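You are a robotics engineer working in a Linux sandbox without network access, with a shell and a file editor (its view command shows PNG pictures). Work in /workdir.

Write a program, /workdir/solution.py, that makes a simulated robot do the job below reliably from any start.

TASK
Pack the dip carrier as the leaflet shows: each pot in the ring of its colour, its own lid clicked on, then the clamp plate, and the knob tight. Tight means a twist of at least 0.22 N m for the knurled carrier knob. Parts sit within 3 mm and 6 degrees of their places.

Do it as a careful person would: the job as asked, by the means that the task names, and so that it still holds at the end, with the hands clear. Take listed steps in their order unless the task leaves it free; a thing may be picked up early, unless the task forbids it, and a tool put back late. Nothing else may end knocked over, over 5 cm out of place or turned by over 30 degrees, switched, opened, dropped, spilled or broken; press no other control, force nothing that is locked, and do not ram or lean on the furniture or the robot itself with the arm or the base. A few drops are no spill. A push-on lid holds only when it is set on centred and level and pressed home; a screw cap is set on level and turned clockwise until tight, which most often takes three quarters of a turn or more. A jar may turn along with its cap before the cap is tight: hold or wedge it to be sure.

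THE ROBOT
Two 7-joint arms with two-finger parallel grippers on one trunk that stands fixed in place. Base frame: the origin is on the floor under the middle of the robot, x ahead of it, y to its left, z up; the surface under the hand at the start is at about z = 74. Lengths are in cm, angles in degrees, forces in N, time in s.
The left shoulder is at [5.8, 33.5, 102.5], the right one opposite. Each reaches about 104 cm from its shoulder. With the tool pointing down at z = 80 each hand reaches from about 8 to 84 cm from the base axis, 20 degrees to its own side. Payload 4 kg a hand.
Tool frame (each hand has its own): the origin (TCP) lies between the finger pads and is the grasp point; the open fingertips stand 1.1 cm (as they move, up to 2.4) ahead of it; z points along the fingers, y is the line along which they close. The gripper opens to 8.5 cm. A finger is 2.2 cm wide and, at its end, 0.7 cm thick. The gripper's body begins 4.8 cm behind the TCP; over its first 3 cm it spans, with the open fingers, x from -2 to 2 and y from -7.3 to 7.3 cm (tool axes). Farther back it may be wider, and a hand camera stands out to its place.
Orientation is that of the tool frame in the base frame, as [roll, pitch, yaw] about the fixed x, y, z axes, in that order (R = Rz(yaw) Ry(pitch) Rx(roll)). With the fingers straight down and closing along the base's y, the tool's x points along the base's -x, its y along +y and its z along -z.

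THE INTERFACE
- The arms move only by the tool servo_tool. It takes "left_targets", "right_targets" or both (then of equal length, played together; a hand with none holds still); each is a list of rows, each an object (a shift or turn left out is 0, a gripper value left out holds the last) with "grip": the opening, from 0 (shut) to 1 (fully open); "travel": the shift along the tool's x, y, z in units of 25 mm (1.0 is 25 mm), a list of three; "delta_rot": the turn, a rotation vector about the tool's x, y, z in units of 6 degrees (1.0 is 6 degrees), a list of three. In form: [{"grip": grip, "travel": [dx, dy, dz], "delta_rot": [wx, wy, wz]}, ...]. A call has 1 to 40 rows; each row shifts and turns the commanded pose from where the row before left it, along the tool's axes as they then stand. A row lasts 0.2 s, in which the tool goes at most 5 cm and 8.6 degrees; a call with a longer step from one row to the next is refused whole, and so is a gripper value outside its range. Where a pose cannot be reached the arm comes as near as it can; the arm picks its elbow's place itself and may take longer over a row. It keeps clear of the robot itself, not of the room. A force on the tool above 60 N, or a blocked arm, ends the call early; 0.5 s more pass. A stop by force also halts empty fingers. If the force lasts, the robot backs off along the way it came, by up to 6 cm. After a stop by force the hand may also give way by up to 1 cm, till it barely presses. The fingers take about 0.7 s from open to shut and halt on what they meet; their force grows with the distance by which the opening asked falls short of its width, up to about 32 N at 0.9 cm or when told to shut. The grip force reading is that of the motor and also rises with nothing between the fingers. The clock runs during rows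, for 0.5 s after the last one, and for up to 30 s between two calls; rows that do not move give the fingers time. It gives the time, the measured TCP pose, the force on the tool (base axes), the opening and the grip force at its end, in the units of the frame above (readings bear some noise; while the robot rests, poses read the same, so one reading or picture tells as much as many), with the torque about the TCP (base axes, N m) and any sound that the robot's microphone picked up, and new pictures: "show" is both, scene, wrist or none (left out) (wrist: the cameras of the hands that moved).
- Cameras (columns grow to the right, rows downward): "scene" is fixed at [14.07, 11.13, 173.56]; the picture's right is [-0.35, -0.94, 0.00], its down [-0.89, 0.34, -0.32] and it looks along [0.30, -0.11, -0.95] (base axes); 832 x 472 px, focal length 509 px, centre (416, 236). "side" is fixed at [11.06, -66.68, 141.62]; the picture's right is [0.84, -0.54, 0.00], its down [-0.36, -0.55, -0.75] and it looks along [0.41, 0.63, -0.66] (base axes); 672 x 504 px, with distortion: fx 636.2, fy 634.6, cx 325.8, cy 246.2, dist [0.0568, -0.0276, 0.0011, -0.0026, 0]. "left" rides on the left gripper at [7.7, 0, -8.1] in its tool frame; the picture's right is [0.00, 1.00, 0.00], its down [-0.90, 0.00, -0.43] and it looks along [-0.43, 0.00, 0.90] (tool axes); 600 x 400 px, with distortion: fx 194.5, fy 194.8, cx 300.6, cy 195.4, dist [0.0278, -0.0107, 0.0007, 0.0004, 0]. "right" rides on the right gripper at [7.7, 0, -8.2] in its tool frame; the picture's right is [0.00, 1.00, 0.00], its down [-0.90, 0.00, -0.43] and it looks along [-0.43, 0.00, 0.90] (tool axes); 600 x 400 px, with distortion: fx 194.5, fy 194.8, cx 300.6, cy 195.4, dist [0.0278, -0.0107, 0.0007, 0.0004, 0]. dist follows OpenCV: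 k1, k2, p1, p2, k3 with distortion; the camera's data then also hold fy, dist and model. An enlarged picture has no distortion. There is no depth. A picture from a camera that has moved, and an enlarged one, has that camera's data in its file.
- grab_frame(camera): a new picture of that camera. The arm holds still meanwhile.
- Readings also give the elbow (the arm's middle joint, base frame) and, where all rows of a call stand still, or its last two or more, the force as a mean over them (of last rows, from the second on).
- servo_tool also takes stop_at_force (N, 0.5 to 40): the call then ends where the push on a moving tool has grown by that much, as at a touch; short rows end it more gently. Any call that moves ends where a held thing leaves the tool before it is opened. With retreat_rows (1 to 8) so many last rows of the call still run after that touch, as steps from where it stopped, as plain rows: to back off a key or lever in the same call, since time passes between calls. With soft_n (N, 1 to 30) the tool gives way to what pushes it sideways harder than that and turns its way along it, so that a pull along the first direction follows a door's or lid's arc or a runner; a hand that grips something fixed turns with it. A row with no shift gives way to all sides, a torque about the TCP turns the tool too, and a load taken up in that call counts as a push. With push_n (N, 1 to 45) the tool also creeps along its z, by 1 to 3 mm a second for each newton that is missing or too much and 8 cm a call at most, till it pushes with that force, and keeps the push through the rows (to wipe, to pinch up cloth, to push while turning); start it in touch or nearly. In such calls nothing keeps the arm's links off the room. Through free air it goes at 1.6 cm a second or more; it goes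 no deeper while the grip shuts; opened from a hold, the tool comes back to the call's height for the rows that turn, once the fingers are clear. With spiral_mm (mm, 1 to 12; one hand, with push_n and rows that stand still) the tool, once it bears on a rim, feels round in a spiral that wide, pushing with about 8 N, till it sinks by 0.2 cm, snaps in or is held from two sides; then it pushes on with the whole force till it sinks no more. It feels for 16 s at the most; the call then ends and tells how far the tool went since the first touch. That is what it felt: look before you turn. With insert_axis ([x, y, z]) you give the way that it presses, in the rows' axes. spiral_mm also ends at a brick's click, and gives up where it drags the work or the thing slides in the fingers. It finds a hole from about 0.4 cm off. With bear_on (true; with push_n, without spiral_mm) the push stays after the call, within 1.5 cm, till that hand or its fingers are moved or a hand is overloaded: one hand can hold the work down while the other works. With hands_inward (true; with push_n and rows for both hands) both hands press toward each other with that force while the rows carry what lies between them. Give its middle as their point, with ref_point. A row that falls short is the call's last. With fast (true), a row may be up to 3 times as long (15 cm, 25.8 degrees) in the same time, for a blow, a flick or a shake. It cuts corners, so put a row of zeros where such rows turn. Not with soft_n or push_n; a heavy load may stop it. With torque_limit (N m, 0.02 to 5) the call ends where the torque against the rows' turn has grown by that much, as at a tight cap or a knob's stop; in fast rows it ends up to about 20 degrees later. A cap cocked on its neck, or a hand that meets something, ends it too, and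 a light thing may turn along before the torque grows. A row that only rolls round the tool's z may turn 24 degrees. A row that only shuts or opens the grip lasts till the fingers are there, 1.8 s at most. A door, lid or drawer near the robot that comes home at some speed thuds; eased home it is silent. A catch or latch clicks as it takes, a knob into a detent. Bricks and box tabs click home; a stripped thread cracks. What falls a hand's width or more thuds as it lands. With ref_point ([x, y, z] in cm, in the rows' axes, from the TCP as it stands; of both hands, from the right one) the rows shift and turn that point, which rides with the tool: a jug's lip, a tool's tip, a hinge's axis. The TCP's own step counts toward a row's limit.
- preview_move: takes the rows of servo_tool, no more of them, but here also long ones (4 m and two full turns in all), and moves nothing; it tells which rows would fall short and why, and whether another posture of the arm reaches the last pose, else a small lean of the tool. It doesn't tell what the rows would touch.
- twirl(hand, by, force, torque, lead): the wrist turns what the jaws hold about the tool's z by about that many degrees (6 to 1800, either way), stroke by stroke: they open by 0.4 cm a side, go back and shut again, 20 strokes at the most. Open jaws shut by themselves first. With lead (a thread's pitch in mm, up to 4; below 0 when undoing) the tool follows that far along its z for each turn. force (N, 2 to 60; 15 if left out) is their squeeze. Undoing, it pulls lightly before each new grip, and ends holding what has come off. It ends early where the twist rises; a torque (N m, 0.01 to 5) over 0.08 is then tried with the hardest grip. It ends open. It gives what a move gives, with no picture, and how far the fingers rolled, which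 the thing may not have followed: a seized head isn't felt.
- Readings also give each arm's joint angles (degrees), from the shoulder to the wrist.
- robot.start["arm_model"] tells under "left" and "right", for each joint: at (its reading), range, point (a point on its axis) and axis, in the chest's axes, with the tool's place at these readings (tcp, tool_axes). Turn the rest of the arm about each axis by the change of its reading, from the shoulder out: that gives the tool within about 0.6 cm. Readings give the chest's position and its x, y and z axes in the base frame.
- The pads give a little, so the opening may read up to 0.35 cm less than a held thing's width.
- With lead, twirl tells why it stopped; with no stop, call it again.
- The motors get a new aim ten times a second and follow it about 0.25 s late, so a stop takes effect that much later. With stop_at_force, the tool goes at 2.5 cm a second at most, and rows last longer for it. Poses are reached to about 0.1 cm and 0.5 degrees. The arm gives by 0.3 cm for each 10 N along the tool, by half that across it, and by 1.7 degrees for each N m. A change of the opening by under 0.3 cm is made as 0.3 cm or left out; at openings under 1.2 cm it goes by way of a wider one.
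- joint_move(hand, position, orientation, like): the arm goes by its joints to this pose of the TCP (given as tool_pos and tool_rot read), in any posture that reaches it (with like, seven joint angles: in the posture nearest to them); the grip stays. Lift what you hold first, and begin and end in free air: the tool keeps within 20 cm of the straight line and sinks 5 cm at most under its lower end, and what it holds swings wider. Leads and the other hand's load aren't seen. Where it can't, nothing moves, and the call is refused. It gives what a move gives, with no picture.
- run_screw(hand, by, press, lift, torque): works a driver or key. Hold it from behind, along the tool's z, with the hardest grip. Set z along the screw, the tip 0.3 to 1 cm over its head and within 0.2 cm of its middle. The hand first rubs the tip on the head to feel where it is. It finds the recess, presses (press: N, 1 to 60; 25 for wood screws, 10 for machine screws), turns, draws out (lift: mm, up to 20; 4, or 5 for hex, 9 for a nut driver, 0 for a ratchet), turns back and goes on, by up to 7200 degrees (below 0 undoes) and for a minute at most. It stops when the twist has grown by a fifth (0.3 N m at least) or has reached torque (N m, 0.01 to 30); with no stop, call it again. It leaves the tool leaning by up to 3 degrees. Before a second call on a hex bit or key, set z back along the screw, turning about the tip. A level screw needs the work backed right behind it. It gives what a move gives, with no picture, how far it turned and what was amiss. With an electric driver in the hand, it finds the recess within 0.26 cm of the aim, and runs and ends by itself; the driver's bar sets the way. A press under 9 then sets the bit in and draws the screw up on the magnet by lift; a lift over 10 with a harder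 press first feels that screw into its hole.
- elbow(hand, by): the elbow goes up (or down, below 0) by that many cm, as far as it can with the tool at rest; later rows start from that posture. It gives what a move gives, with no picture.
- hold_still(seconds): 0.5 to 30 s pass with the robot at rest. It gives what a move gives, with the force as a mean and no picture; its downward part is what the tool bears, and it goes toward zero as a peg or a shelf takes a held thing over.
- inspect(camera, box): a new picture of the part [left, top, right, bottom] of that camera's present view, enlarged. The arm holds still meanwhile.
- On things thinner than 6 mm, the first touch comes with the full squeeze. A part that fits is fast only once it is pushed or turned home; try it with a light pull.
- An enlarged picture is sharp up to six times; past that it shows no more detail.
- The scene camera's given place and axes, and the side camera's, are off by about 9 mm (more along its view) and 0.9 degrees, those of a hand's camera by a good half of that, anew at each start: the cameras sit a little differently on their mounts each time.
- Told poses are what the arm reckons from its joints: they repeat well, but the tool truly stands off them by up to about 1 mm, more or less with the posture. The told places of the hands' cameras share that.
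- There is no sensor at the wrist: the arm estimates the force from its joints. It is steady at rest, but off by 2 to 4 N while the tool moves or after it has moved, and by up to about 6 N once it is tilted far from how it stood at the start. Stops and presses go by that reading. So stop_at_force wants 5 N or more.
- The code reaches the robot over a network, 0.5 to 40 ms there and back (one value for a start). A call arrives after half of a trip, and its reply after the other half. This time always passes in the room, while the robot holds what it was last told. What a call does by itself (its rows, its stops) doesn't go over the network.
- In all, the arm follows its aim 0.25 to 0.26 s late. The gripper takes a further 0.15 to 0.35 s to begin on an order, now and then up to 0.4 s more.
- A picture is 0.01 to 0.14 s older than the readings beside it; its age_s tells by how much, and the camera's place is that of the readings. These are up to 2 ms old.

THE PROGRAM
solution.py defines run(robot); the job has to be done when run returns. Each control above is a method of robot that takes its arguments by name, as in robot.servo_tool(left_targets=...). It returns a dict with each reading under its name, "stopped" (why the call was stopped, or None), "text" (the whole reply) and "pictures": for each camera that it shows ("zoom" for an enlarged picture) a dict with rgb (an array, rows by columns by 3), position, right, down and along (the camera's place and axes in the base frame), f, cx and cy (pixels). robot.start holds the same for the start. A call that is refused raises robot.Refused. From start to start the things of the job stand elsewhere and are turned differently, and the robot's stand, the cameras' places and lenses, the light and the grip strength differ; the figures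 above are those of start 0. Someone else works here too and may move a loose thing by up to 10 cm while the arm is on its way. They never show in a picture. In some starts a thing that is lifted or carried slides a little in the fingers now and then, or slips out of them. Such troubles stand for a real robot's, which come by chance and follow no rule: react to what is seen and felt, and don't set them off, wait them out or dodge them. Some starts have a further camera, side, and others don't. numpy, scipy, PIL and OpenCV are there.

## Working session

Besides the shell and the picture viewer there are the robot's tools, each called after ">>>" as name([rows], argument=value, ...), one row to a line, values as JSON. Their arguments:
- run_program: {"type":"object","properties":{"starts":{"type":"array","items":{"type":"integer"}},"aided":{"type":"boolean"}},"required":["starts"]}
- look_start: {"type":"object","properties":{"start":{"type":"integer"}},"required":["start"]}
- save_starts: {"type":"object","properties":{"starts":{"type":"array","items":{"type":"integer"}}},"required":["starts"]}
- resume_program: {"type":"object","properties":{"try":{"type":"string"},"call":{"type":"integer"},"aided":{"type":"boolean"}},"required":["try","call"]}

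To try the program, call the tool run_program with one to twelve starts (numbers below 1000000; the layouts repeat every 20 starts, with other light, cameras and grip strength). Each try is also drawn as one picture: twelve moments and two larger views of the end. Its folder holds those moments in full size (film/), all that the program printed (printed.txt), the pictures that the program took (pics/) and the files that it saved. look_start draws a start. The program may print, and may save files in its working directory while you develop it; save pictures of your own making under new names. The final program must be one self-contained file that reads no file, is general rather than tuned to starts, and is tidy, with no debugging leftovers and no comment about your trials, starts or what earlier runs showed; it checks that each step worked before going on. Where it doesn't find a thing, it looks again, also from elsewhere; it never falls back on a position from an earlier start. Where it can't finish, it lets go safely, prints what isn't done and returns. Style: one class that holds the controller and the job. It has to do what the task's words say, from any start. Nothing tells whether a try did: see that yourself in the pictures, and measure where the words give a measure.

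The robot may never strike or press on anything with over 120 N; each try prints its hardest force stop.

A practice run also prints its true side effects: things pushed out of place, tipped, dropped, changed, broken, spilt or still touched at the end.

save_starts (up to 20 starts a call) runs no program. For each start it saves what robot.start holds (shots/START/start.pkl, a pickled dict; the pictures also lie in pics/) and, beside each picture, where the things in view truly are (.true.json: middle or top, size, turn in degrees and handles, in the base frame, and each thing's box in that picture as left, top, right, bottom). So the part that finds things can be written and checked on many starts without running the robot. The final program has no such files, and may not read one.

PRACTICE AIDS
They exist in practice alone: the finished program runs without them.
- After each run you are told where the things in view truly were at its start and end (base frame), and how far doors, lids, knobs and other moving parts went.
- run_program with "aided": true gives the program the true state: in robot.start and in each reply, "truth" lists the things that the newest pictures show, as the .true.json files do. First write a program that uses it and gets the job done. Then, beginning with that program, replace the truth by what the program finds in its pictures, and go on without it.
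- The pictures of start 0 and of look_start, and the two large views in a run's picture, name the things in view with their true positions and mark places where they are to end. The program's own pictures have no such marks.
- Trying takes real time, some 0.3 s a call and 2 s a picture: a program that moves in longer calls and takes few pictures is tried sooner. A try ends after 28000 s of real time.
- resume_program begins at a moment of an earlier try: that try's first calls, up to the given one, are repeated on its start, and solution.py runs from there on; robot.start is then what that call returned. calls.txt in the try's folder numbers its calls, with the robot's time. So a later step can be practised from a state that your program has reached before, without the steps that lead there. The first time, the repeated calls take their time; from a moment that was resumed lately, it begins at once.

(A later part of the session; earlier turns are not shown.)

```bash
cd /workdir; cat vis.py
```

```text
"""Pack the dip carrier: pots into their rings, lids clicked on, clamp plate, knob tight.

Lengths are in cm, angles in degrees, forces in N. Every part is round, so it is found by
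fitting its outline to the edges in the hand cameras' pictures.
"""
from types import SimpleNamespace as Record

import cv2
import numpy as np
from scipy.ndimage import gaussian_filter1d, maximum_filter, maximum_filter1d
from scipy.optimize import least_squares, linear_sum_assignment
from scipy.spatial.transform import Rotation

UP = np.array([0.0, 0.0, 1.0])
COLOURS = ("white", "blue", "green", "yellow", "red")
STEPS = [(kind, colour) for kind in ("pot", "lid") for colour in COLOURS] + [("plate", None), ("knob", None)]
TABLE_Z, BOARD = 74.0, 0.8
BASE_RADIUS, BASE_HEIGHT = 10.3, 1.6
RING_CIRCLE, RING_OUTER, RING_INNER, RING_HEIGHT = 6.8, 3.07, 2.44, 1.25
POST_RADIUS, POST_HEIGHT = 0.4, 7.3
RINGS = RING_CIRCLE * np.array([[np.cos(a), np.sin(a), 0] for a in np.radians(72 * np.arange(5))])

# A part's place is the middle of its top face (the plate's: of its hub; the carrier's: of its
# base). Its solids are cylinders, as (radius, top, bottom) along its axis from there.
SOLIDS = {
    "pot": [(2.35, 0, -4.0)],
    "lid": [(2.75, 0, -1.1)],
    "plate": [(1.3, 0, -1.4), (5.8, -1.4, -1.7)],
    "knob": [(1.7, 0, -1.9), (1.0, -1.9, -2.5)],
    "carrier": [(POST_RADIUS, POST_HEIGHT, 0)],
}
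# Height of a packed part's top over the carrier's base.
SEATS = {"pot": 4.0, "lid": 4.3, "plate": 6.0, "knob": 8.5}


# ---------------------------------------------------------------- geometry

def unit(v):
    return v / np.maximum(np.linalg.norm(v, axis=-1, keepdims=True), 1e-9)


def turn(vector):
    return Rotation.from_rotvec(vector, degrees=True).as_matrix()


def swing(a, b):
    """The shortest rotation that takes direction a to direction b."""
    return turn(unit(np.cross(a, b)) * angle(a, b))


def angle(a, b):
    return float(np.degrees(np.arctan2(np.linalg.norm(np.cross(a, b)), np.dot(a, b))))


def flat_distance(a, b):
    return float(np.hypot(a[0] - b[0], a[1] - b[1]))


def make_body(kind, pos, rot=None, colour=None):
    return Record(kind=kind, colour=colour, pos=np.array(pos, float),
                  rot=np.eye(3) if rot is None else rot, score=0.0, misses={colour: 0.0})


def moved(body, pos=None, rot=None):
    return make_body(body.kind, body.pos if pos is None else pos,
                     body.rot if rot is None else rot, body.colour)


def tilt_of(body):
    return angle(body.rot[:, 2], UP)


def cylinders(body):
    """The body's solids as (middle of the top, axis, radius, length)."""
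    axis = body.rot[:, 2]
    return [(body.pos + axis * top, axis, radius, top - bottom)
            for radius, top, bottom in SOLIDS[body.kind]]


def height_of(kind):
    return -SOLIDS[kind][-1][2]


def middle_of(body):
    return body.pos - body.rot[:, 2] * height_of(body.kind) / 2


def footprint(body):
    return BASE_RADIUS if body.kind == "carrier" else max(radius for radius, _, _ in SOLIDS[body.kind])


def z_range(body):
    """Height of the body's lowest and highest point."""
    heights = [top[2] - axis[2] * depth + side * radius * np.hypot(axis[0], axis[1])
               for top, axis, radius, length in cylinders(body)
               for depth in (0, length) for side in (-1, 1)]
    return min(heights), max(heights)


def gap(points, bodies):
    """The least distance of the points from the bodies, below 0 within one."""
    gaps = [9.0]
    for top, axis, radius, length in (c for body in bodies for c in cylinders(body)):
        height = (points - top) @ axis
        out = np.linalg.norm(points - top - np.outer(height, axis), axis=1) - radius
        over = np.maximum(height, -length - height)
        gaps.append((np.hypot(out.clip(0), over.clip(0)) + np.maximum(out, over).clip(None, 0)).min())
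    return min(gaps)


def tip_reach(width):
    """How far the fingertips stand ahead of the TCP; they swing on 5.7 cm links."""
    return np.sqrt(5.714 ** 2 - (width / 2 - 0.49) ** 2) - 3.27


def finger_cylinders(pos, rot, width):
    """Pads, brackets and links of both fingers, coarsely."""
    layout = [(-0.7, 0.4, 0, 0.42), (0, 0.4, 0, 0.42), (0.7, 0.4, 0, 0.42),
              (0, 1.0, 0.9, 0.95), (0, 1.9, 3.7, 1.9)]
    return [(pos + rot @ [x, side * (width / 2 + out), tip_reach(width) - back], rot[:, 2], radius, 8.0)
            for side in (-1, 1) for x, out, back, radius in layout]


def hidden(points, view, bodies):
    """Which points lie behind the fingers or one of the bodies."""
    blocked = np.zeros(len(points), bool)
    ray = view.eye - points
    for top, axis, radius, length in view.fingers + [c for body in bodies for c in cylinders(body)]:
        start = points - top
        h, dh = start @ axis, ray @ axis + 1e-9
        ends = np.sort([-h / dh, (-length - h) / dh], axis=0).clip(0.004, 1)
        side, dside = start - np.outer(h, axis), ray - np.outer(dh, axis)
        t = np.clip(-(side * dside).sum(1) / ((dside ** 2).sum(1) + 1e-9), ends[0], ends[1])
        blocked |= (ends[0] < ends[1]) & (((side + t[:, None] * dside) ** 2).sum(1) < radius ** 2)
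    return blocked


# ---------------------------------------------------------------- outlines

def contour(style, radius, height, count, centre=(0, 0, 0), bottom=None, face=1):
    """Rows (x, y, z, radius, a, b, face) of points on one visible edge of a cylinder.

    A point lies a + b * graze round from the side that faces the camera, graze being the angle
    at which the line of sight touches the wall. It is seen from above (face 1), from below (-1)
    or from both (0).
    """
    s = (np.arange(count) + 0.5) / count * 2 - 1
    a, b, z = {
        "rim": (np.pi * s, 0, height),
        "foot": (0, 0.85 * s, height),
        "back": (np.pi + 1.6 * s, 0, height),
        "well": (np.pi + 1.1 * s, 0, height),
        "wall": (0, np.sign(s), height + np.abs(s) * ((bottom or 0) - height)),
    }[style]
    return np.column_stack(np.broadcast_arrays(centre[0], centre[1], z, radius, a, b, face))


OUTLINES = {kind: np.vstack(rows) for kind, rows in {
    "pot": [contour("back", 2.29, -0.03, 28), contour("rim", 2.05, 0, 48), contour("foot", 2.34, -3.88, 22),
            contour("well", 2.05, -0.75, 14), contour("wall", 2.35, -0.5, 20, bottom=-3.7, face=0),
            contour("rim", 2.3, -3.97, 48, face=-1), contour("foot", 2.34, -0.08, 22, face=-1)],
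    "lid": [contour("rim", 2.75, -0.08, 72), contour("foot", 2.75, -1.1, 28),
            contour("rim", 2.75, -1.1, 72, face=-1), contour("foot", 2.75, -0.08, 28, face=-1),
            contour("rim", 2.42, -1.1, 48, face=-1)],
    "plate": [contour("rim", 5.8, -1.4, 90), contour("rim", 1.3, 0, 24), contour("rim", 0.46, 0, 12),
              contour("foot", 1.3, -1.4, 8), contour("wall", 1.3, -0.2, 6, bottom=-1.2)],
    "knob": [contour("back", 1.6, -0.22, 24), contour("rim", 1.6, -0.22, 32), contour("foot", 1.7, -1.92, 26),
             contour("wall", 1.72, -0.55, 14, bottom=-1.8, face=0),
             contour("back", 1.7, -1.9, 24, face=-1), contour("rim", 1.7, -1.9, 32, face=-1),
             contour("foot", 1.65, -0.22, 26, face=-1), contour("rim", 1.0, -2.5, 24, face=-1),
             contour("wall", 1.0, -2.0, 10, bottom=-2.45, face=-1)],
    "carrier": [contour("rim", BASE_RADIUS, 0, 90), contour("rim", 0.32, POST_HEIGHT, 8)]
    + [rows for ring in RINGS for rows in (
        contour("rim", RING_OUTER, RING_HEIGHT, 36, ring), contour("foot", RING_OUTER, 0, 12, ring),
        contour("rim", RING_INNER, RING_HEIGHT - 0.2, 28, ring))],
}.items()}


def outline(body, eye, rows=None):
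    """Points on the body's edges as seen from the eye, their tangents, and which are in sight."""
    rows = OUTLINES[body.kind] if rows is None else rows
    axis, radius, face = body.rot[:, 2], rows[:, 3], rows[:, 6]
    centres = body.pos + rows[:, :3] @ body.rot.T
    above = (eye - centres) @ axis
    toward = eye - centres - np.outer(above, axis) + 1e-6 * body.rot[:, 0]
    distance = np.linalg.norm(toward, axis=1)
    toward = unit(toward)
    phase = (rows[:, 4] + rows[:, 5] * np.arccos(np.minimum(radius / distance, 1)))[:, None]
    outward = toward * np.cos(phase) + np.cross(axis, toward) * np.sin(phase)
    tangents = np.where(np.abs(rows[:, 5:6]) == 1, axis, np.cross(axis, outward))
    in_sight = (face * above >= 0) & ((rows[:, 5] == 0) | (distance > radius + 0.12 * np.abs(above)))
    return centres + outward * radius[:, None], tangents, in_sight


# ---------------------------------------------------------------- pictures

def make_view(picture, mount, tool, width):
    """A picture made ready for edge fitting; mount is the camera's error (shift, turn)."""
    rgb = picture["rgb"].astype(np.float32)
    image = cv2.GaussianBlur(np.log(rgb + 0.4 * rgb.mean(2, keepdims=True) + 14), (0, 0), 0.8)
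    axes = Rotation.from_matrix(np.array([picture[k] for k in ("right", "down", "along")]).T).as_matrix()
    view = Record(rgb=rgb, image=image, told=(np.array(picture["position"], float), axes),
                  f=picture["f"], centre=np.array([picture["cx"], picture["cy"]]) - 0.5,
                  grain=float(np.median(np.linalg.norm(image[:, 2:] - image[:, :-2], axis=2))) / 2,
                  fingers=finger_cylinders(*tool, width))
    return remount(view, mount)


def remount(view, mount):
    view.eye = view.told[0] + view.told[1] @ mount[:3]
    view.axes = view.told[1] @ turn(mount[3:])
    return view


def project(view, points):
    local = (points - view.eye) @ view.axes
    return view.centre + view.f * local[..., :2] / np.maximum(local[..., 2:], 0.1)


def in_frame(view, pixels, margin=4):
    height, width = view.image.shape[:2]
    return ((pixels > margin) & (pixels < [width - 1 - margin, height - 1 - margin])).all(-1)


def sample(image, pixels):
    return cv2.remap(image, pixels.astype(np.float32), None, cv2.INTER_LINEAR,
                     borderMode=cv2.BORDER_REPLICATE)


def scan_edges(body, view, reach, others=()):
    """Scan the picture across the body's outline, by reach cm to either side.

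    Gives for each point in sight the edges along its scan line (0..1), where they lie (cm), and
    how a shift and a turn of the body move the point along that line.
    """
    points, tangents, keep = outline(body, view.eye)
    pixels = project(view, points)
    keep &= in_frame(view, pixels)
    keep[keep] = ~hidden(points[keep], view, others)
    if keep.sum() < 8:
        return None
    points, tangents, pixels = points[keep], tangents[keep], pixels[keep]
    along = unit(project(view, points + 0.01 * tangents) - pixels)
    across = along[:, ::-1] * [1, -1]
    motion = np.stack([((project(view, points + step) - pixels) * across).sum(1)
                       for step in 0.01 * np.eye(3)], 1) / 0.01
    scale = np.linalg.norm(motion, axis=1).mean()
    half = int(np.ceil(reach * scale)) + 3
    line = pixels[:, None] + across[:, None] * np.arange(-half - 1, half + 2)[:, None]
    strips = [sample(view.image, line + k * along[:, None]) for k in (-1.8, 0, 1.8)]
    mean = sum(strips) / 3
    slope = np.linalg.norm(mean[:, 2:] - mean[:, :-2], axis=2) / 2
    skew = np.linalg.norm(strips[2] - strips[0], axis=2)[:, 1:-1] / 3.6
    before, after = np.roll(slope, 1, 1), np.roll(slope, -1, 1)
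    peak = (slope >= before) & (slope > after)
    peak[:, [0, -1]] = False
    floor = 1.5 * view.grain + 0.006
    edges = peak * slope ** 3 / (slope ** 3 + floor ** 3) * np.clip(1 - (1.5 * skew / (slope + 1e-6)) ** 2, 0, 1)
    edges *= np.sqrt(slope / (maximum_filter1d(slope, 7, axis=1) + 1e-6))
    shift = np.where(peak, 0.5 * (before - after) / np.minimum(before - 2 * slope + after, -1e-6), 0)
    motion /= scale
    return Record(points=points, pixels=pixels, across=across, scale=scale, half=half, edges=edges,
                  offsets=(np.arange(-half, half + 1) + shift) / scale,
                  motion=np.hstack([motion, np.radians(np.cross(points - body.pos, motion))]))


def nearest_edges(scan, blur):
    """For each point of a scan the offset of its likeliest edge, and how well that fits (0..1)."""
    blur = max(blur, 0.9 / scan.scale)
    fits = scan.edges * np.exp(-0.5 * (scan.offsets / blur) ** 2)
    rows, best = np.arange(len(fits)), fits.argmax(1)
    return scan.offsets[rows, best], fits[rows, best]


def fit(body, views, spread, reach, others=(), frame=np.eye(3), give_up=0.0):
    """The body, moved so that its outline lies on the pictures' edges, with a score (0..1).

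    spread is the doubt about its place and turn (along, then about the frame's axes), reach how
    far off its outline may be. A random search closes in, least squares finish.
    """
    random = np.random.default_rng(1)
    axes = np.kron(np.eye(2), frame)
    stiffness = axes @ np.diag(1 / np.maximum(spread, 1e-3) ** 2) @ axes.T
    body, total = moved(body), np.zeros(6)
    stages = [r for r in reach * 0.62 ** np.arange(8) if r > 0.07]
    for stage, search in [(r, True) for r in stages] + [(r, False) for r in (0.07, 0.045, 0.03)]:
        scans = [s for s in (scan_edges(body, v, 2.5 * stage, others) for v in views) if s]
        if not scans:
            return body
        if give_up and stage < 0.5 * reach and np.hstack([nearest_edges(s, stage / 2)[1] for s in scans]).mean() < give_up:
            return body
        motion = np.vstack([s.motion for s in scans])
        if search:
            values, vectors = np.linalg.eigh(motion.T @ motion / len(motion) * 5 / stage ** 2 + stiffness)
            root = vectors / np.sqrt(values.clip(1e-4))
            tables = [gaussian_filter1d(s.edges, max(0.22 * stage * s.scale, 0.7), axis=1, mode="constant")
                      * 2.5 * max(0.22 * stage * s.scale, 0.7) for s in scans]
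            step = np.zeros(6)
            for size in (1.0, 0.5, 0.25):
                steps = step + size * random.standard_normal((300, 6)) @ root.T
                steps[0] = step
                gain = -0.008 * len(motion) * np.einsum("ij,jk,ik->i", steps + total, stiffness, steps + total)
                for s, table in zip(scans, tables):
                    cells = np.rint(s.motion @ steps.T * s.scale + s.half).clip(0, 2 * s.half).astype(int)
                    gain += np.take_along_axis(np.minimum(table, 1), cells, 1).sum(0)
                step = steps[gain.argmax()]
        else:
            offsets, weights = np.hstack([nearest_edges(s, stage) for s in scans])
            weighted = motion.T * weights / 0.08 ** 2
            step = np.linalg.solve(weighted @ motion + stiffness, weighted @ offsets - stiffness @ total)
        total += step
        body.pos, body.rot = body.pos + step[:3], turn(step[3:]) @ body.rot
    body.score = support(body, views, others)
    return body


def edge_marks(body, views, others):
    """For each point of the body's outline that is in sight, how well the picture shows an edge there."""
    scans = [s for s in (scan_edges(body, v, 0.15, others) for v in views) if s]
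    return np.concatenate([[]] + [nearest_edges(s, 0.05)[1] for s in scans])


def support(body, views, others=()):
    """The share of the body's outline that the pictures show as edges."""
    marks = edge_marks(body, views, others)
    return float(marks.mean()) if len(marks) >= 28 else 0.0


def shades(body, views, patch, others=()):
    """The colours seen at the points of a patch of the body, as shares of red, green and blue."""
    seen = [np.empty((0, 3))]
    for view in views:
        points, _, keep = outline(body, view.eye, patch)
        pixels = project(view, points)
        keep &= in_frame(view, pixels) & ~hidden(points, view, others)
        seen.append(sample(view.rgb, pixels[None])[0][keep] + 2)
    seen = np.vstack(seen)
    return seen / seen.sum(1, keepdims=True)


GRID = 0.2


def circle_map(view, xs, ys, z, radius, blur=0.2):
    """For each cell of a level grid, how much of a circle about it the picture shows."""
    pixels = project(view, np.stack([*np.meshgrid(xs, ys, indexing="ij"), np.full((len(xs), len(ys)), z)], -1))
    level = cv2.GaussianBlur(sample(view.image, pixels), (0, 0), 0.7)
    gx, gy = (cv2.Sobel(level, cv2.CV_32F, *d, scale=1 / 8) for d in ((0, 1), (1, 0)))
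    xx, yy, xy = (gx * gx).sum(2), (gy * gy).sum(2), (gx * gy).sum(2)
    norm = in_frame(view, pixels) / (cv2.dilate(xx + yy, np.ones((3, 3))) + 0.03 ** 2)
    span = np.arange(-int(radius / GRID) - 4, int(radius / GRID) + 5) * GRID
    u, v = np.meshgrid(span, span, indexing="ij")
    ring = np.exp(-0.5 * ((np.hypot(u, v) - radius) / blur) ** 2) * GRID / (4 * np.pi * radius)
    phase = 2 * np.arctan2(v, u)
    return sum(cv2.filter2D(field * norm, -1, ring * wave, borderType=cv2.BORDER_CONSTANT)
               for field, wave in ((xx - yy, np.cos(phase)), (2 * xy, np.sin(phase))))


def load_of(carrier, kinds):
    """All that may hide the carrier once parts of these kinds are on it."""
    return [make_body(kind, carrier.pos + carrier.rot @ place + UP * SEATS[kind])
            for kind in kinds for place in (RINGS if kind in PATCHES else [np.zeros(3)])]


def spot_carrier(view, z, kinds):
    """The likeliest place of the five rings in one picture; parts of these kinds may be in them."""
    xs, ys = view.eye[0] + np.arange(-35, 35, GRID), view.eye[1] + np.arange(-40, 40, GRID)
    circles = [(RING_HEIGHT, RING_OUTER), (RING_HEIGHT, RING_INNER)]
    circles += [(SEATS[kind], CIRCLES[kind][0]) for kind in kinds if kind in PATCHES]
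    rings = sum(circle_map(view, xs, ys, z + height, radius) for height, radius in circles)
    base = circle_map(view, xs, ys, z, BASE_RADIUS, 0.3)
    best = (-np.inf, None)
    for yaw in range(0, 72, 3):
        shifts = np.rint(RINGS @ turn(UP * yaw).T / GRID).astype(int)
        votes = 3 * base + sum(np.roll(rings, -shift[:2], (0, 1)) for shift in shifts)
        i, j = np.unravel_index(votes.argmax(), votes.shape)
        if votes[i, j] > best[0]:
            best = (votes[i, j], make_body("carrier", [xs[i], ys[j], z], turn(UP * yaw)))
    return fit(best[1], [view], (1, 1, 1, 1, 1, 4), 0.4, load_of(best[1], kinds))


def calibrate(carrier, views):
    """The camera's error on its mount and the carrier's place, from views round the carrier."""
    matches = []
    for view in views:
        seen = fit(carrier, [view], (1, 1, 1, 1, 1, 3), 1.1)
        scan = scan_edges(seen, view, 0.15)
        if seen.score > 0.4:
            offsets, weights = nearest_edges(scan, 0.05)
            matches.append((view, (scan.points - seen.pos) @ seen.rot, scan, offsets, np.sqrt(weights)))
    if len(matches) < 3:
        return None

    def placed(x):
        return moved(carrier, carrier.pos + [x[6], x[7], 0], turn(UP * x[8]) @ carrier.rot)

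    def misfit(x):
        body = placed(x)
        errors = [weights * (((project(remount(view, x[:6]), body.pos + local @ body.rot.T) - scan.pixels)
                              * scan.across).sum(1) / scan.scale - offsets)
                  for view, local, scan, offsets, weights in matches]
        return np.concatenate(errors + [0.1 * x[:6]])

    result = least_squares(misfit, np.zeros(9))
    return result.x[:6], placed(result.x)


# ---------------------------------------------------------------- finding parts

# For each kind: radius and height of its plainest circle, and its lean over a board's edge.
CIRCLES = {"pot": (2.2, 4.0, 18), "lid": (2.75, 1.0, 13), "plate": (5.8, 0.3, 5), "knob": (1.6, 2.3, 37)}
# Rough shares of red, green and blue under warm light; they only serve to name the rings.
TINTS = np.array([[.46, .33, .21], [.25, .31, .44], [.31, .51, .18], [.62, .36, .02], [.81, .13, .06]])


def resting(kind, xy, rot, floor):
    """A part with its top over xy and its lowest point at that height."""
    body = make_body(kind, [xy[0], xy[1], 0], rot)
    body.pos[2] = floor - z_range(body)[0]
    return body


def spot_parts(views, centre, table, kinds, fixed):
    """The loose parts of these kinds about the centre, upright or leaning on a board's edge.

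    fixed is the carrier and what is packed.
    """
    carrier, floor = fixed[0], table + BOARD / 2
    xs, ys = (c + np.arange(-27, 27, GRID) for c in centre[:2])
    allowed = np.hypot(xs[:, None] - carrier.pos[0], ys - carrier.pos[1]) > BASE_RADIUS + 1
    spots = []
    for kind in kinds:
        radius, height, _ = CIRCLES[kind]
        votes = allowed * sum(circle_map(v, xs, ys, floor + height, radius, 0.3).clip(0) for v in views)
        peaks = np.argwhere((votes == maximum_filter(votes, 15)) & (votes > 0.1))
        peaks = sorted(peaks, key=lambda p: -votes[tuple(p)])[:3 if kind == "plate" else 14]
        spots += [(kind, (xs[i], ys[j])) for i, j in peaks]

    def taken(xy, parts):
        return any(flat_distance(xy, part.pos) < CIRCLES[part.kind][0] + 0.8 for part in parts)

    fits = []
    for heading in (None, *np.radians(np.arange(0, 360, 60))):
        for kind, xy in spots:
            if heading is None:
                guess = resting(kind, xy, None, floor)
            elif taken(xy, [body for body in fits if body.score > 0.6]):
                continue
            else:
                lean = turn(CIRCLES[kind][2] * np.array([np.cos(heading), np.sin(heading), 0]))
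                guess = resting(kind, xy, lean, table)
            body = fit(guess, views, (1, 1, 0.7, 12, 12, 0), 0.7, fixed, give_up=0.2)
            if (body.score > 0.38 and abs(z_range(body)[0] - floor) < 0.9 and tilt_of(body) < 48
                    and not any(b.kind == kind and np.linalg.norm(b.pos - body.pos) < 1 for b in fixed)):
                fits.append(body)
    parts = []
    for body in sorted(fits, key=lambda b: -b.score):
        if not taken(body.pos, parts):
            parts.append(body)
    return parts


def evidence(body, views, others):
    """How many more edges the pictures show on the body's outline than chance would."""
    return (edge_marks(body, views, others) - 0.3).sum()


def either_way_up(body, views, others):
    """The body as it is or upside down, whichever the pictures show."""
    flipped = moved(body, 2 * middle_of(body) - body.pos, body.rot @ turn([180, 0, 0]))
    flipped = fit(flipped, views, (1, 1, 1, 8, 8, 0), 0.5, others, body.rot)
    return max(body, flipped, key=lambda b: evidence(b, views, others))


def spot_fallen(views, centre, table, kind, others):
    """Parts of a kind near the centre, the plainest first: on their side, upside down or on other things."""
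    xs, ys = (c + np.arange(-18, 18, GRID) for c in centre[:2])
    zs = table + np.arange(1, 9)
    votes = np.array([sum(circle_map(v, xs, ys, z, CIRCLES[kind][0], 0.45).clip(0) for v in views) for z in zs])
    peaks = np.argwhere((votes == maximum_filter(votes, (7, 13, 13))) & (votes > 0.05))
    spots = [np.array([xs[i], ys[j], zs[k] - height_of(kind) / 4])
             for k, i, j in sorted(peaks, key=lambda p: -votes[tuple(p)])]
    spots = [np.r_[centre[:2], table + 3]] + [spot for spot in spots if gap(spot[None], others) > -0.3][:18]
    turns = [turn(UP * heading) @ turn([lean, 0, 0])
             for lean, step in [(0, 360), (45, 60), (90, 30), (135, 60), (180, 360)] for heading in range(0, 360, step)]

    def may_rest(body):
        height = z_range(body)[0] - table
        propped = any(flat_distance(body.pos, other.pos) < footprint(other) + 2 for other in others)
        return -0.5 < height and (propped or height < BOARD + 0.8) and gap(middle_of(body)[None], others) > 0

    fits = [fit(make_body(kind, spot + rot[:, 2] * height_of(kind) / 2, rot), views, (1, 1, 1, 20, 20, 0),
                0.9, others, rot, give_up=0.2) for spot in spots for rot in turns]
    fits = [either_way_up(body, views, others) for body in fits if body.score > 0.45 and may_rest(body)]
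    fits = [(evidence(body, views, others), body) for body in fits]
    return [body for amount, body in sorted(fits, key=lambda pair: -pair[0]) if amount > 35]


def ring_tints(carrier, views):
    """For each colour its ring's number and how this camera sees that colour."""
    seen = np.array([np.median(shades(carrier, views, contour("rim", 2.8, RING_HEIGHT, 40, ring)), axis=0)
                     for ring in RINGS])
    rings = linear_sum_assignment(np.linalg.norm(TINTS[:, None] - seen, axis=2))[1]
    return rings, seen[rings]


# Where pots and lids show their colour.
PATCHES = {"pot": np.vstack([contour("rim", 2.2, 0, 24)] + [contour("foot", 2.35, z, 12) for z in (-0.8, -1.6, -2.4)]),
           "lid": np.vstack([contour("rim", radius, 0, 24) for radius in (1.2, 2.2)])}
PATCHES = {kind: np.vstack([rows, rows * [1, 1, -1, 1, 1, 1, -1] - np.eye(7)[2] * height_of(kind)])
           for kind, rows in PATCHES.items()}


def colour_misses(body, views, tints, others):
    """For each ring colour, how much worse it suits a part than the best one.

    Glare and reflections pale a colour, so its strongest samples count; white shows no other.
    """
    def hues(shares):
        balanced = shares / tints[0]
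        return balanced @ np.exp(2j * np.pi * np.arange(3) / 3) / balanced.sum(1)

    if body.kind not in PATCHES:
        return {None: 0.0}
    ratios = hues(shades(body, views, PATCHES[body.kind], others))[:, None] / hues(tints[1:])
    if len(ratios) < 8:
        return {}
    strengths = np.r_[0.4, np.quantile(ratios.real - np.abs(ratios.imag), 0.9, axis=0)]
    return dict(zip(COLOURS, strengths.max() - strengths))
```

```bash
cd /workdir; sed -n 1,360p ctl.py
```

```text
# ---------------------------------------------------------------- arms and grippers

SIDES = {"right": -1, "left": 1}
SHOULDER, WRIST = np.array([5.8, 33.5, 102.5]), 31.0
ELBOW_UP = [-15, 10, 0, 105, 0, 65, 118]
FULL_OPENING, SPARE, FINGER = 8.53, 1.2, 2.2
CAMERA = np.array([7.7, 0, -8.15])
CAMERA_AXES = np.array([[0, 1, 0], [-0.9, 0, -0.43], [-0.43, 0, 0.9]]).T
STILL = {"travel": [0, 0, 0]}
# For each kind: its width in the jaws, and how far under its top the fingertips take it.
GRIPS = {"pot": (4.7, 2.3), "lid": (5.5, 0.9), "plate": (2.6, 1.2), "knob": (3.4, 1.7)}
# For each kind: how far over its seat it first meets it, and how far over it it is let go.
ENTRIES = {"pot": (RING_HEIGHT, 0), "lid": (0.8, 0.1), "plate": (3.0, 0), "knob": (1.3, 0.75)}
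KNOB_PITCH = 0.125
# Twists in N m: that at which a stroke ends, and that which the tight knob bears at rest.
STOP_TORQUE, TIGHT_TORQUE = 0.32, 0.25
# The middles of the parts of the table that are searched, in turn.
AREAS = [(44, -27), (44, 27), (31, -25), (54, -30), (31, 25), (54, 30), (38, -48), (38, 48), (31, 0), (54, 0)]
# A part that leans by more than TOPPLED is first laid down anew, the tool leaning by TURN_LEAN.
TOPPLED, TURN_LEAN = 65, 62
ATTEMPTS = 8


def attitude(yaw, axis=UP):
    """The tool's axes when it points down along axis; at yaw 0 its camera is toward the robot."""
    return swing(UP, axis) @ turn(UP * yaw) @ np.diag([-1.0, 1.0, -1.0])


def yaw_at(hand, pos, twist):
    """The yaw at a place with the wrist twisted so far; it can twist from 20 to 330 degrees."""
    side = SIDES[hand]
    return np.degrees(np.arctan2(pos[1] - SHOULDER[1] * side, pos[0] - SHOULDER[0])) + side * twist


def yaw_of(hand, pos, rot):
    """A tool pose's yaw, counted within the wrist's range."""
    x = swing(-rot[:, 2], UP) @ rot[:, 0]
    least = yaw_at(hand, pos, 165) - 180
    return least + (np.degrees(np.arctan2(-x[1], -x[0])) - least) % 360


def stretch(hand, pos, rot):
    """The distance from shoulder to wrist; the elbow allows 24.5 to 73 cm."""
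    return np.linalg.norm(pos - WRIST * rot[:, 2] - SHOULDER * [1, SIDES[hand], 1])


def planned_hold(kind, lean):
    """A part's place in the tool's frame, its top leaning toward the camera; at 90 it is held from its side."""
    (width, depth), height = GRIPS[kind], height_of(kind)
    rot, tip = turn([0, 180 - lean, 0]), UP * tip_reach(width)
    if 45 < lean < 135:
        return make_body(kind, tip - UP + rot[:, 2] * height / 2, rot)
    depth -= FINGER / 2 * abs(rot[0, 2])
    return make_body(kind, tip + rot[:, 2] * (depth if lean < 90 else height - depth), rot)


def tool_pose(part, hold, yaw):
    """The tool's pose in which a part held in that way lies where this one does."""
    rot = swing(attitude(yaw) @ hold.rot[:, 2], part.rot[:, 2]) @ attitude(yaw)
    return part.pos - rot @ hold.pos, rot


def clearance(pos, rot, width, bodies):
    """The least gap between the gripper and the bodies."""
    tip = tip_reach(width)
    sections = [(0, tip), (0.7, tip), (1.6, tip - 1), (1.9, tip - 2.5), (3.0, tip - 4.2), (3.3, -4.8), (0, -4.8)]
    points = [[x, side * (width / 2 + out), z] for out, z in sections for side in (-1, 1) for x in (-1.2, 0, 1.2)]
    points += [CAMERA + [x, y, 2.5] for x in (-2.5, 2.5) for y in (-3, 0, 3)]
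    points += [[-x, y, -z] for x, z in [(2, 4.8), (4, 8), (4.5, 11), (5, 14)] for y in (-3, 0, 3)]
    return gap(pos + np.array(points) @ rot.T, [body for body in bodies if flat_distance(body.pos, pos) < 20])


def label(name):
    return " ".join(word for word in name[::-1] if word)


class Packer:
    """Both arms' controller and the job. A step that goes wrong raises RuntimeError."""

    def __init__(self, robot):
        self.robot = robot
        self.state = dict(robot.start)
        self.sounds = ""
        self.hand = "right"
        self.aims, self.mounts, self.tints = {}, {}, {}
        self.carrier, self.rings = None, None
        self.loose, self.packed, self.clicked = {}, [], []
        self.held, self.taken_at = None, []
        self.shunned, self.blocked = [], []
        self.setbacks = dict.fromkeys(STEPS, 0)

    # ------------------------------------------------------------ moving

    def call(self, control, **arguments):
        reply = getattr(self.robot, control)(**arguments)
        self.state.update(reply)
        self.sounds += str(reply.get("heard") or "")
        if reply.get("stopped") or control == "joint_move" or "push_n" in arguments:
            self.aims.pop(self.hand, None)
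        return reply

    def reading(self, name):
        return self.state[f"{self.hand}_{name}"]

    def width(self):
        return self.reading("gripper_width")

    def pose(self):
        rot = Rotation.from_euler("xyz", self.reading("tool_rot"), degrees=True).as_matrix()
        return np.array(self.reading("tool_pos"), float), rot

    def aim(self):
        """The pose that the arm was last sent to if it got there, else the pose it has."""
        pos, rot = self.pose()
        aim = self.aims.get(self.hand)
        return aim if aim and np.linalg.norm(aim[0] - pos) < 0.2 and np.abs(aim[1] - rot).max() < 0.015 else (pos, rot)

    def upright(self, pos, twist):
        return attitude(yaw_at(self.hand, pos, twist))

    def table(self):
        return self.carrier.pos[2] - BASE_HEIGHT if self.carrier else TABLE_Z

    def play(self, rows, **options):
        """Run the rows; gives why they were stopped, if they were."""
        for first in range(0, len(rows), 40):
            targets = {self.hand + "_targets": rows[first:first + 40]}
            stopped = self.call("servo_tool", **targets, **options).get("stopped")
            if stopped and self.held and "left the tool" in stopped:
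                raise RuntimeError("it slipped out of the fingers")
            if stopped:
                return stopped
        return None

    def rows_to(self, places, end=None, pace=4.0):
        """Rows that lead through the places, while the tool turns evenly to the axes end."""
        pos, rot = self.aim()
        end = rot if end is None else end
        yaws = (yaw_of(self.hand, pos, rot), yaw_of(self.hand, places[-1], end))
        axes = (-rot[:, 2], -end[:, 2])
        places = np.vstack([pos, places])
        way = np.cumsum(np.r_[0, np.linalg.norm(np.diff(places, axis=0), axis=1) + 1e-6])
        count = int(max(way[-1] / pace, (abs(yaws[1] - yaws[0]) + 1.5 * angle(*axes)) / 7.5)) + 1
        rows = []
        for s in np.arange(1, count + 1) / count:
            to_pos = np.array([np.interp(s * way[-1], way, column) for column in places.T])
            to_rot = attitude((1 - s) * yaws[0] + s * yaws[1], unit((1 - s) * axes[0] + s * axes[1]))
            rows.append({"travel": (rot.T @ (to_pos - pos) / 2.5).tolist(),
                         "delta_rot": (Rotation.from_matrix(rot.T @ to_rot).as_rotvec(degrees=True) / 6).tolist()})
            pos, rot = to_pos, to_rot
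        self.aims[self.hand] = (pos, rot)
        return rows

    def move(self, pos, rot=None, via=(), pace=4.0, within=0.6):
        """Go to a pose through free air, correcting until the tool is within that distance."""
        rot = self.aim()[1] if rot is None else rot
        for places in ([*via, pos], [pos], [pos], [pos]):
            stopped = self.play(self.rows_to(places, rot, pace) + [STILL] * 2)
            if stopped:
                raise RuntimeError(stopped)
            reached, axes = self.pose()
            miss = np.linalg.norm(reached - pos) + 3 * Rotation.from_matrix(axes.T @ rot).magnitude()
            if miss < within:
                return
            self.aims.pop(self.hand)
        if miss > 0.8:
            raise RuntimeError("the arm can't reach its place")

    def feel(self, pos, force=8, pace=0.3):
        """Go to a place until something is touched; gives the way that is left."""
        way = unit(pos - self.pose()[0])
        self.play(self.rows_to([pos], pace=pace) + [STILL], stop_at_force=force)
        return float((pos - self.pose()[0]) @ way)

    def push(self, force, seconds=1.0, **options):
        self.play([STILL] * int(seconds * 5), push_n=force, **options)

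    def grip(self, width):
        self.play([{"grip": float(np.clip(width / FULL_OPENING, 0, 1))}])

    def rise(self, z):
        """Draw the tool back along itself, then up to that height."""
        pos, rot = self.pose()
        if pos[2] < z - 0.6:
            clear = pos - rot[:, 2] * min((z - pos[2]) / -rot[2, 2], 5)
            self.move(np.r_[clear[:2], z], via=[clear], pace=2.0, within=2)

    def travel(self, pos, rot, within=0.6):
        """Take the empty hand to a pose, over all that stands on the table."""
        cruise = self.table() + 14
        self.rise(cruise)
        if pos[2] < cruise - 1:
            self.move(np.r_[pos[:2], cruise], rot, within=2)
        self.move(pos, rot, within=within)

    def park(self):
        """Take the hand out to its side, and its elbow up if the arm is wound round."""
        place = np.array([38, 42 * SIDES[self.hand], self.table() + 26])
        rot = self.upright(place, 60)
        if np.linalg.norm(self.pose()[0] - place) > 2:
            self.travel(place, rot, within=8)
        if np.abs(np.subtract(self.reading("joint angles"), ELBOW_UP)).max() > 100:
            self.call("joint_move", hand=self.hand, position=place.tolist(), like=ELBOW_UP,
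                      orientation=Rotation.from_matrix(rot).as_euler("xyz", degrees=True).tolist())

    def use(self, hand):
        """Make this the working hand, with the other out of its way."""
        self.hand = "left" if hand == "right" else "right"
        self.park()
        self.hand = hand

    # ------------------------------------------------------------ looking

    def look(self, target, radius):
        """An enlarged picture of a ball about the target."""
        pos, rot = self.pose()
        local = (target - pos - rot @ CAMERA) @ rot @ CAMERA_AXES
        middle = np.array([300, 195]) + 194.5 * local[:2] / local[2]
        half = min(194.5 * radius * np.linalg.norm(local) / local[2] ** 2, 199) * np.array([1.5, 1])
        corner = np.clip(middle - half, 0, [600, 400] - 2 * half)
        reply = self.call("inspect", camera=self.hand, box=[int(v) for v in np.r_[corner, corner + 2 * half]])
        return make_view(reply["pictures"]["zoom"], self.mounts.get(self.hand, np.zeros(6)), (pos, rot), self.width())

    def look_down(self, target, height, radius, twist=40, back=2.5):
        """Look at the target from that height, the tool drawn back from over it."""
        rot = self.upright(target, twist)
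        self.travel(target + UP * height - rot[:, 0] * back, rot, within=8)
        return self.look(target, radius)

    def find_carrier(self):
        """Find the carrier and its rings' colours anew; what lies on it has gone along with it."""
        z = self.table() + BASE_HEIGHT
        riders = [part for part in self.loose.values() if flat_distance(part.pos, self.carrier.pos) < BASE_RADIUS]
        kinds = sorted({name[0] for name in self.packed} | {part.kind for part in riders})
        self.rise(z + 12)
        self.grip(FULL_OPENING)
        for x, y, twist in [(47, 0, 40), (42, 8, 80), (52, -8, 120), (54, 10, 40), (38, -10, 80)]:
            seen = spot_carrier(self.look_down(np.array([x, y, z]), 24, 24, twist), z, kinds)
            if seen.score < 0.35:
                continue
            seen = make_body("carrier", np.r_[seen.pos[:2], z], swing(seen.rot[:, 2], UP) @ seen.rot)
            views = [self.look_down(seen.pos, height, 11.5, twist, back)
                     for twist, height, back in [(25, 13, 1.5), (70, 20, -3), (115, 13.5, 2), (190, 13, 1.5)]]
            if self.hand not in self.mounts:
                result = calibrate(seen, views)
                result = result and calibrate(self.touch_post(result[1]), views)
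                if not result:
                    continue
                self.mounts[self.hand], seen = result
                views = [remount(view, result[0]) for view in views]
            seen = fit(seen, views, (1, 1, 0, 0, 0, 3), 0.5, load_of(seen, kinds))
            if seen.score > 0.4:
                for part in riders:
                    part.pos = part.pos + seen.pos - self.carrier.pos
                self.carrier = seen
                self.rings, tints = ring_tints(seen, views)
                self.tints.setdefault(self.hand, tints)
                return
        raise RuntimeError("the carrier wasn't found")

    def touch_post(self, carrier):
        """The carrier at its true height, felt with the fingertips on the top of its post."""
        offset = UP * (POST_HEIGHT + tip_reach(0))
        self.grip(0)
        self.move(carrier.pos + offset + UP * 2, self.upright(carrier.pos, 115), within=0.2)
        if self.feel(carrier.pos + offset - UP * 1.5, force=6, pace=0.2) < 0.2:
            raise RuntimeError("the carrier's post wasn't felt")
        self.push(6)
        z = (self.pose()[0] - offset)[2]
        self.rise(z + 13)
        self.grip(FULL_OPENING)
        return moved(carrier, np.r_[carrier.pos[:2], z])

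    def fixed(self):
        return [self.carrier] + [self.seat(name) for name in self.packed]

    def around(self, name):
        """All that stands on the table, but for that part."""
        return self.fixed() + [body for other, body in self.loose.items() if other != name]

    def survey(self, centre, wanted):
        """Look over the table round the centre and note its parts; after a setback the wanted one may lie anyhow."""
        self.use("left" if centre[1] > 0 else "right")
        self.rise(self.table() + 14)
        self.grip(FULL_OPENING)
        spots = [[np.clip(centre[0] + x, 24, 56), centre[1] + y * SIDES[self.hand], self.table() + 2]
                 for x, y in [(8, -7), (-8, -7), (-8, 7), (8, 7)]]
        views = [self.look_down(np.array(spot), 21, 21, twist) for spot, twist in zip(spots, (30, 45, 30, 45))]
        kinds = sorted({name[0] for name in STEPS if name not in self.packed})
        self.note(spot_parts(views, centre, self.table(), kinds, self.fixed()), views)
        if self.setbacks[wanted] and not (wanted in self.loose and self.loose[wanted].score > 0.6):
            others = self.around(wanted)
            fallen = (body for body in spot_fallen(views, centre, self.table(), wanted[0], others)
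                      if colour_misses(body, views, self.tints[self.hand], others).get(wanted[1], 1) < 0.15)
            if body := next(fallen, None):
                body.colour, body.misses = wanted[1], {wanted[1]: 0.0}
                self.loose[wanted] = body

    def note(self, bodies, views, weight=2):
        """Add newly seen parts to those known, and share out the names among them by kind and colour."""
        known = [part for part in self.loose.values() if all(flat_distance(part.pos, b.pos) > 2 for b in bodies)]
        parts, names = known + bodies, [name for name in STEPS if name not in self.packed]
        for body in bodies:
            misses = colour_misses(body, views, self.tints[self.hand], [part for part in parts if part is not body])
            body.misses = {colour: weight * miss for colour, miss in misses.items()}
        trusts = [np.clip(part.score, 0.3, 0.55) for part in known] + [body.score for body in bodies]
        gains = np.array([[max(trust - part.misses.get(colour, 1), 0) * (part.kind == kind)
                           for part, trust in zip(parts, trusts)] for kind, colour in names])
        self.loose = {names[i]: parts[j] for i, j in zip(*linear_sum_assignment(-gains)) if gains[i, j] > 0}
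        for name, part in self.loose.items():
            part.colour = name[1]

    def search(self, names, first=()):
        """Survey more and more of the table, until these parts are known."""
        for centre in [*first, *AREAS]:
            missing = [name for name in names if name not in self.loose]
            if missing:
                self.survey(centre, missing[0])

    def refit(self, name, views, reach):
        """A loose part as these views show it; None if the last of them doesn't, or shows another."""
        part, others = self.loose.pop(name), self.around(name)
        seen = fit(part, views, (1, 1, 0.4, 5, 5, 0), reach, others, np.eye(3) if tilt_of(part) < 45 else part.rot)
        if self.setbacks[name]:
            seen = either_way_up(seen, views, others)
        if support(seen, views[-1:], others) < 0.43:
            return None
        if tilt_of(seen) < 3.5:
            seen = fit(moved(seen, rot=np.eye(3)), views, (1, 1, 0.4, 0, 0, 0), 0.15, others)
        self.note([seen], views, weight=6)
        return seen if self.loose.get(name) is seen else None

    # ------------------------------------------------------------ picking up

    def cost(self, hand, name, pos, rot):
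        """How ill a tool pose suits: by the arm's reach, the room about it, and what was tried there in vain."""
        camera, wrist, reach = pos + rot @ CAMERA, pos - WRIST * rot[:, 2], stretch(hand, pos, rot)
        twist = SIDES[hand] * (yaw_of(hand, pos, rot) - yaw_at(hand, pos, 0))
        return (8 * max(1.3 - clearance(pos, rot, GRIPS[name[0]][0] + SPARE, self.around(name)), 0)
                + abs(twist - 80) / 100 + 0.5 * max(30 - twist, twist - 300, 0)
                + 8 * abs(rot[2, 1]) + 0.5 * max(pos[2] + 6 - camera[2], 0)
                + sum(0.5 * max(20 - x, x - self.carrier.pos[0] - 17, 0) for x in (camera[0], wrist[0]))
                + 0.5 * max(28 - reach, reach - 68, 0) + 8 * max(26 - reach, reach - 70.5, 0)
                + sum(4 for h, p, r in self.shunned
                      if h == hand and flat_distance(p, pos) < 2 and np.abs(r - rot).max() < 0.35)
                + sum(5 * (line @ rot[:, 1]) ** 4 for p, line in self.blocked if flat_distance(p, pos) < 2))

    def best_yaw(self, hand, part, hold):
        """The cost and yaw of the best tool pose at a part."""
        yaws = [yaw_at(hand, part.pos, twist) for twist in range(30, 301, 6)]
        return min((self.cost(hand, (part.kind, part.colour), *tool_pose(part, hold, yaw)), yaw) for yaw in yaws)

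    def best_turn(self, hand, name, hold):
        """The cost and tool pose for laying a toppled part down anew, where some part was taken away."""
        options = []
        for spot, _ in self.taken_at or [(self.loose[name].pos, None)]:
            room = min(flat_distance(spot, body.pos) - footprint(body) for body in self.around(name))
            for twist in range(75, 286, 15):
```

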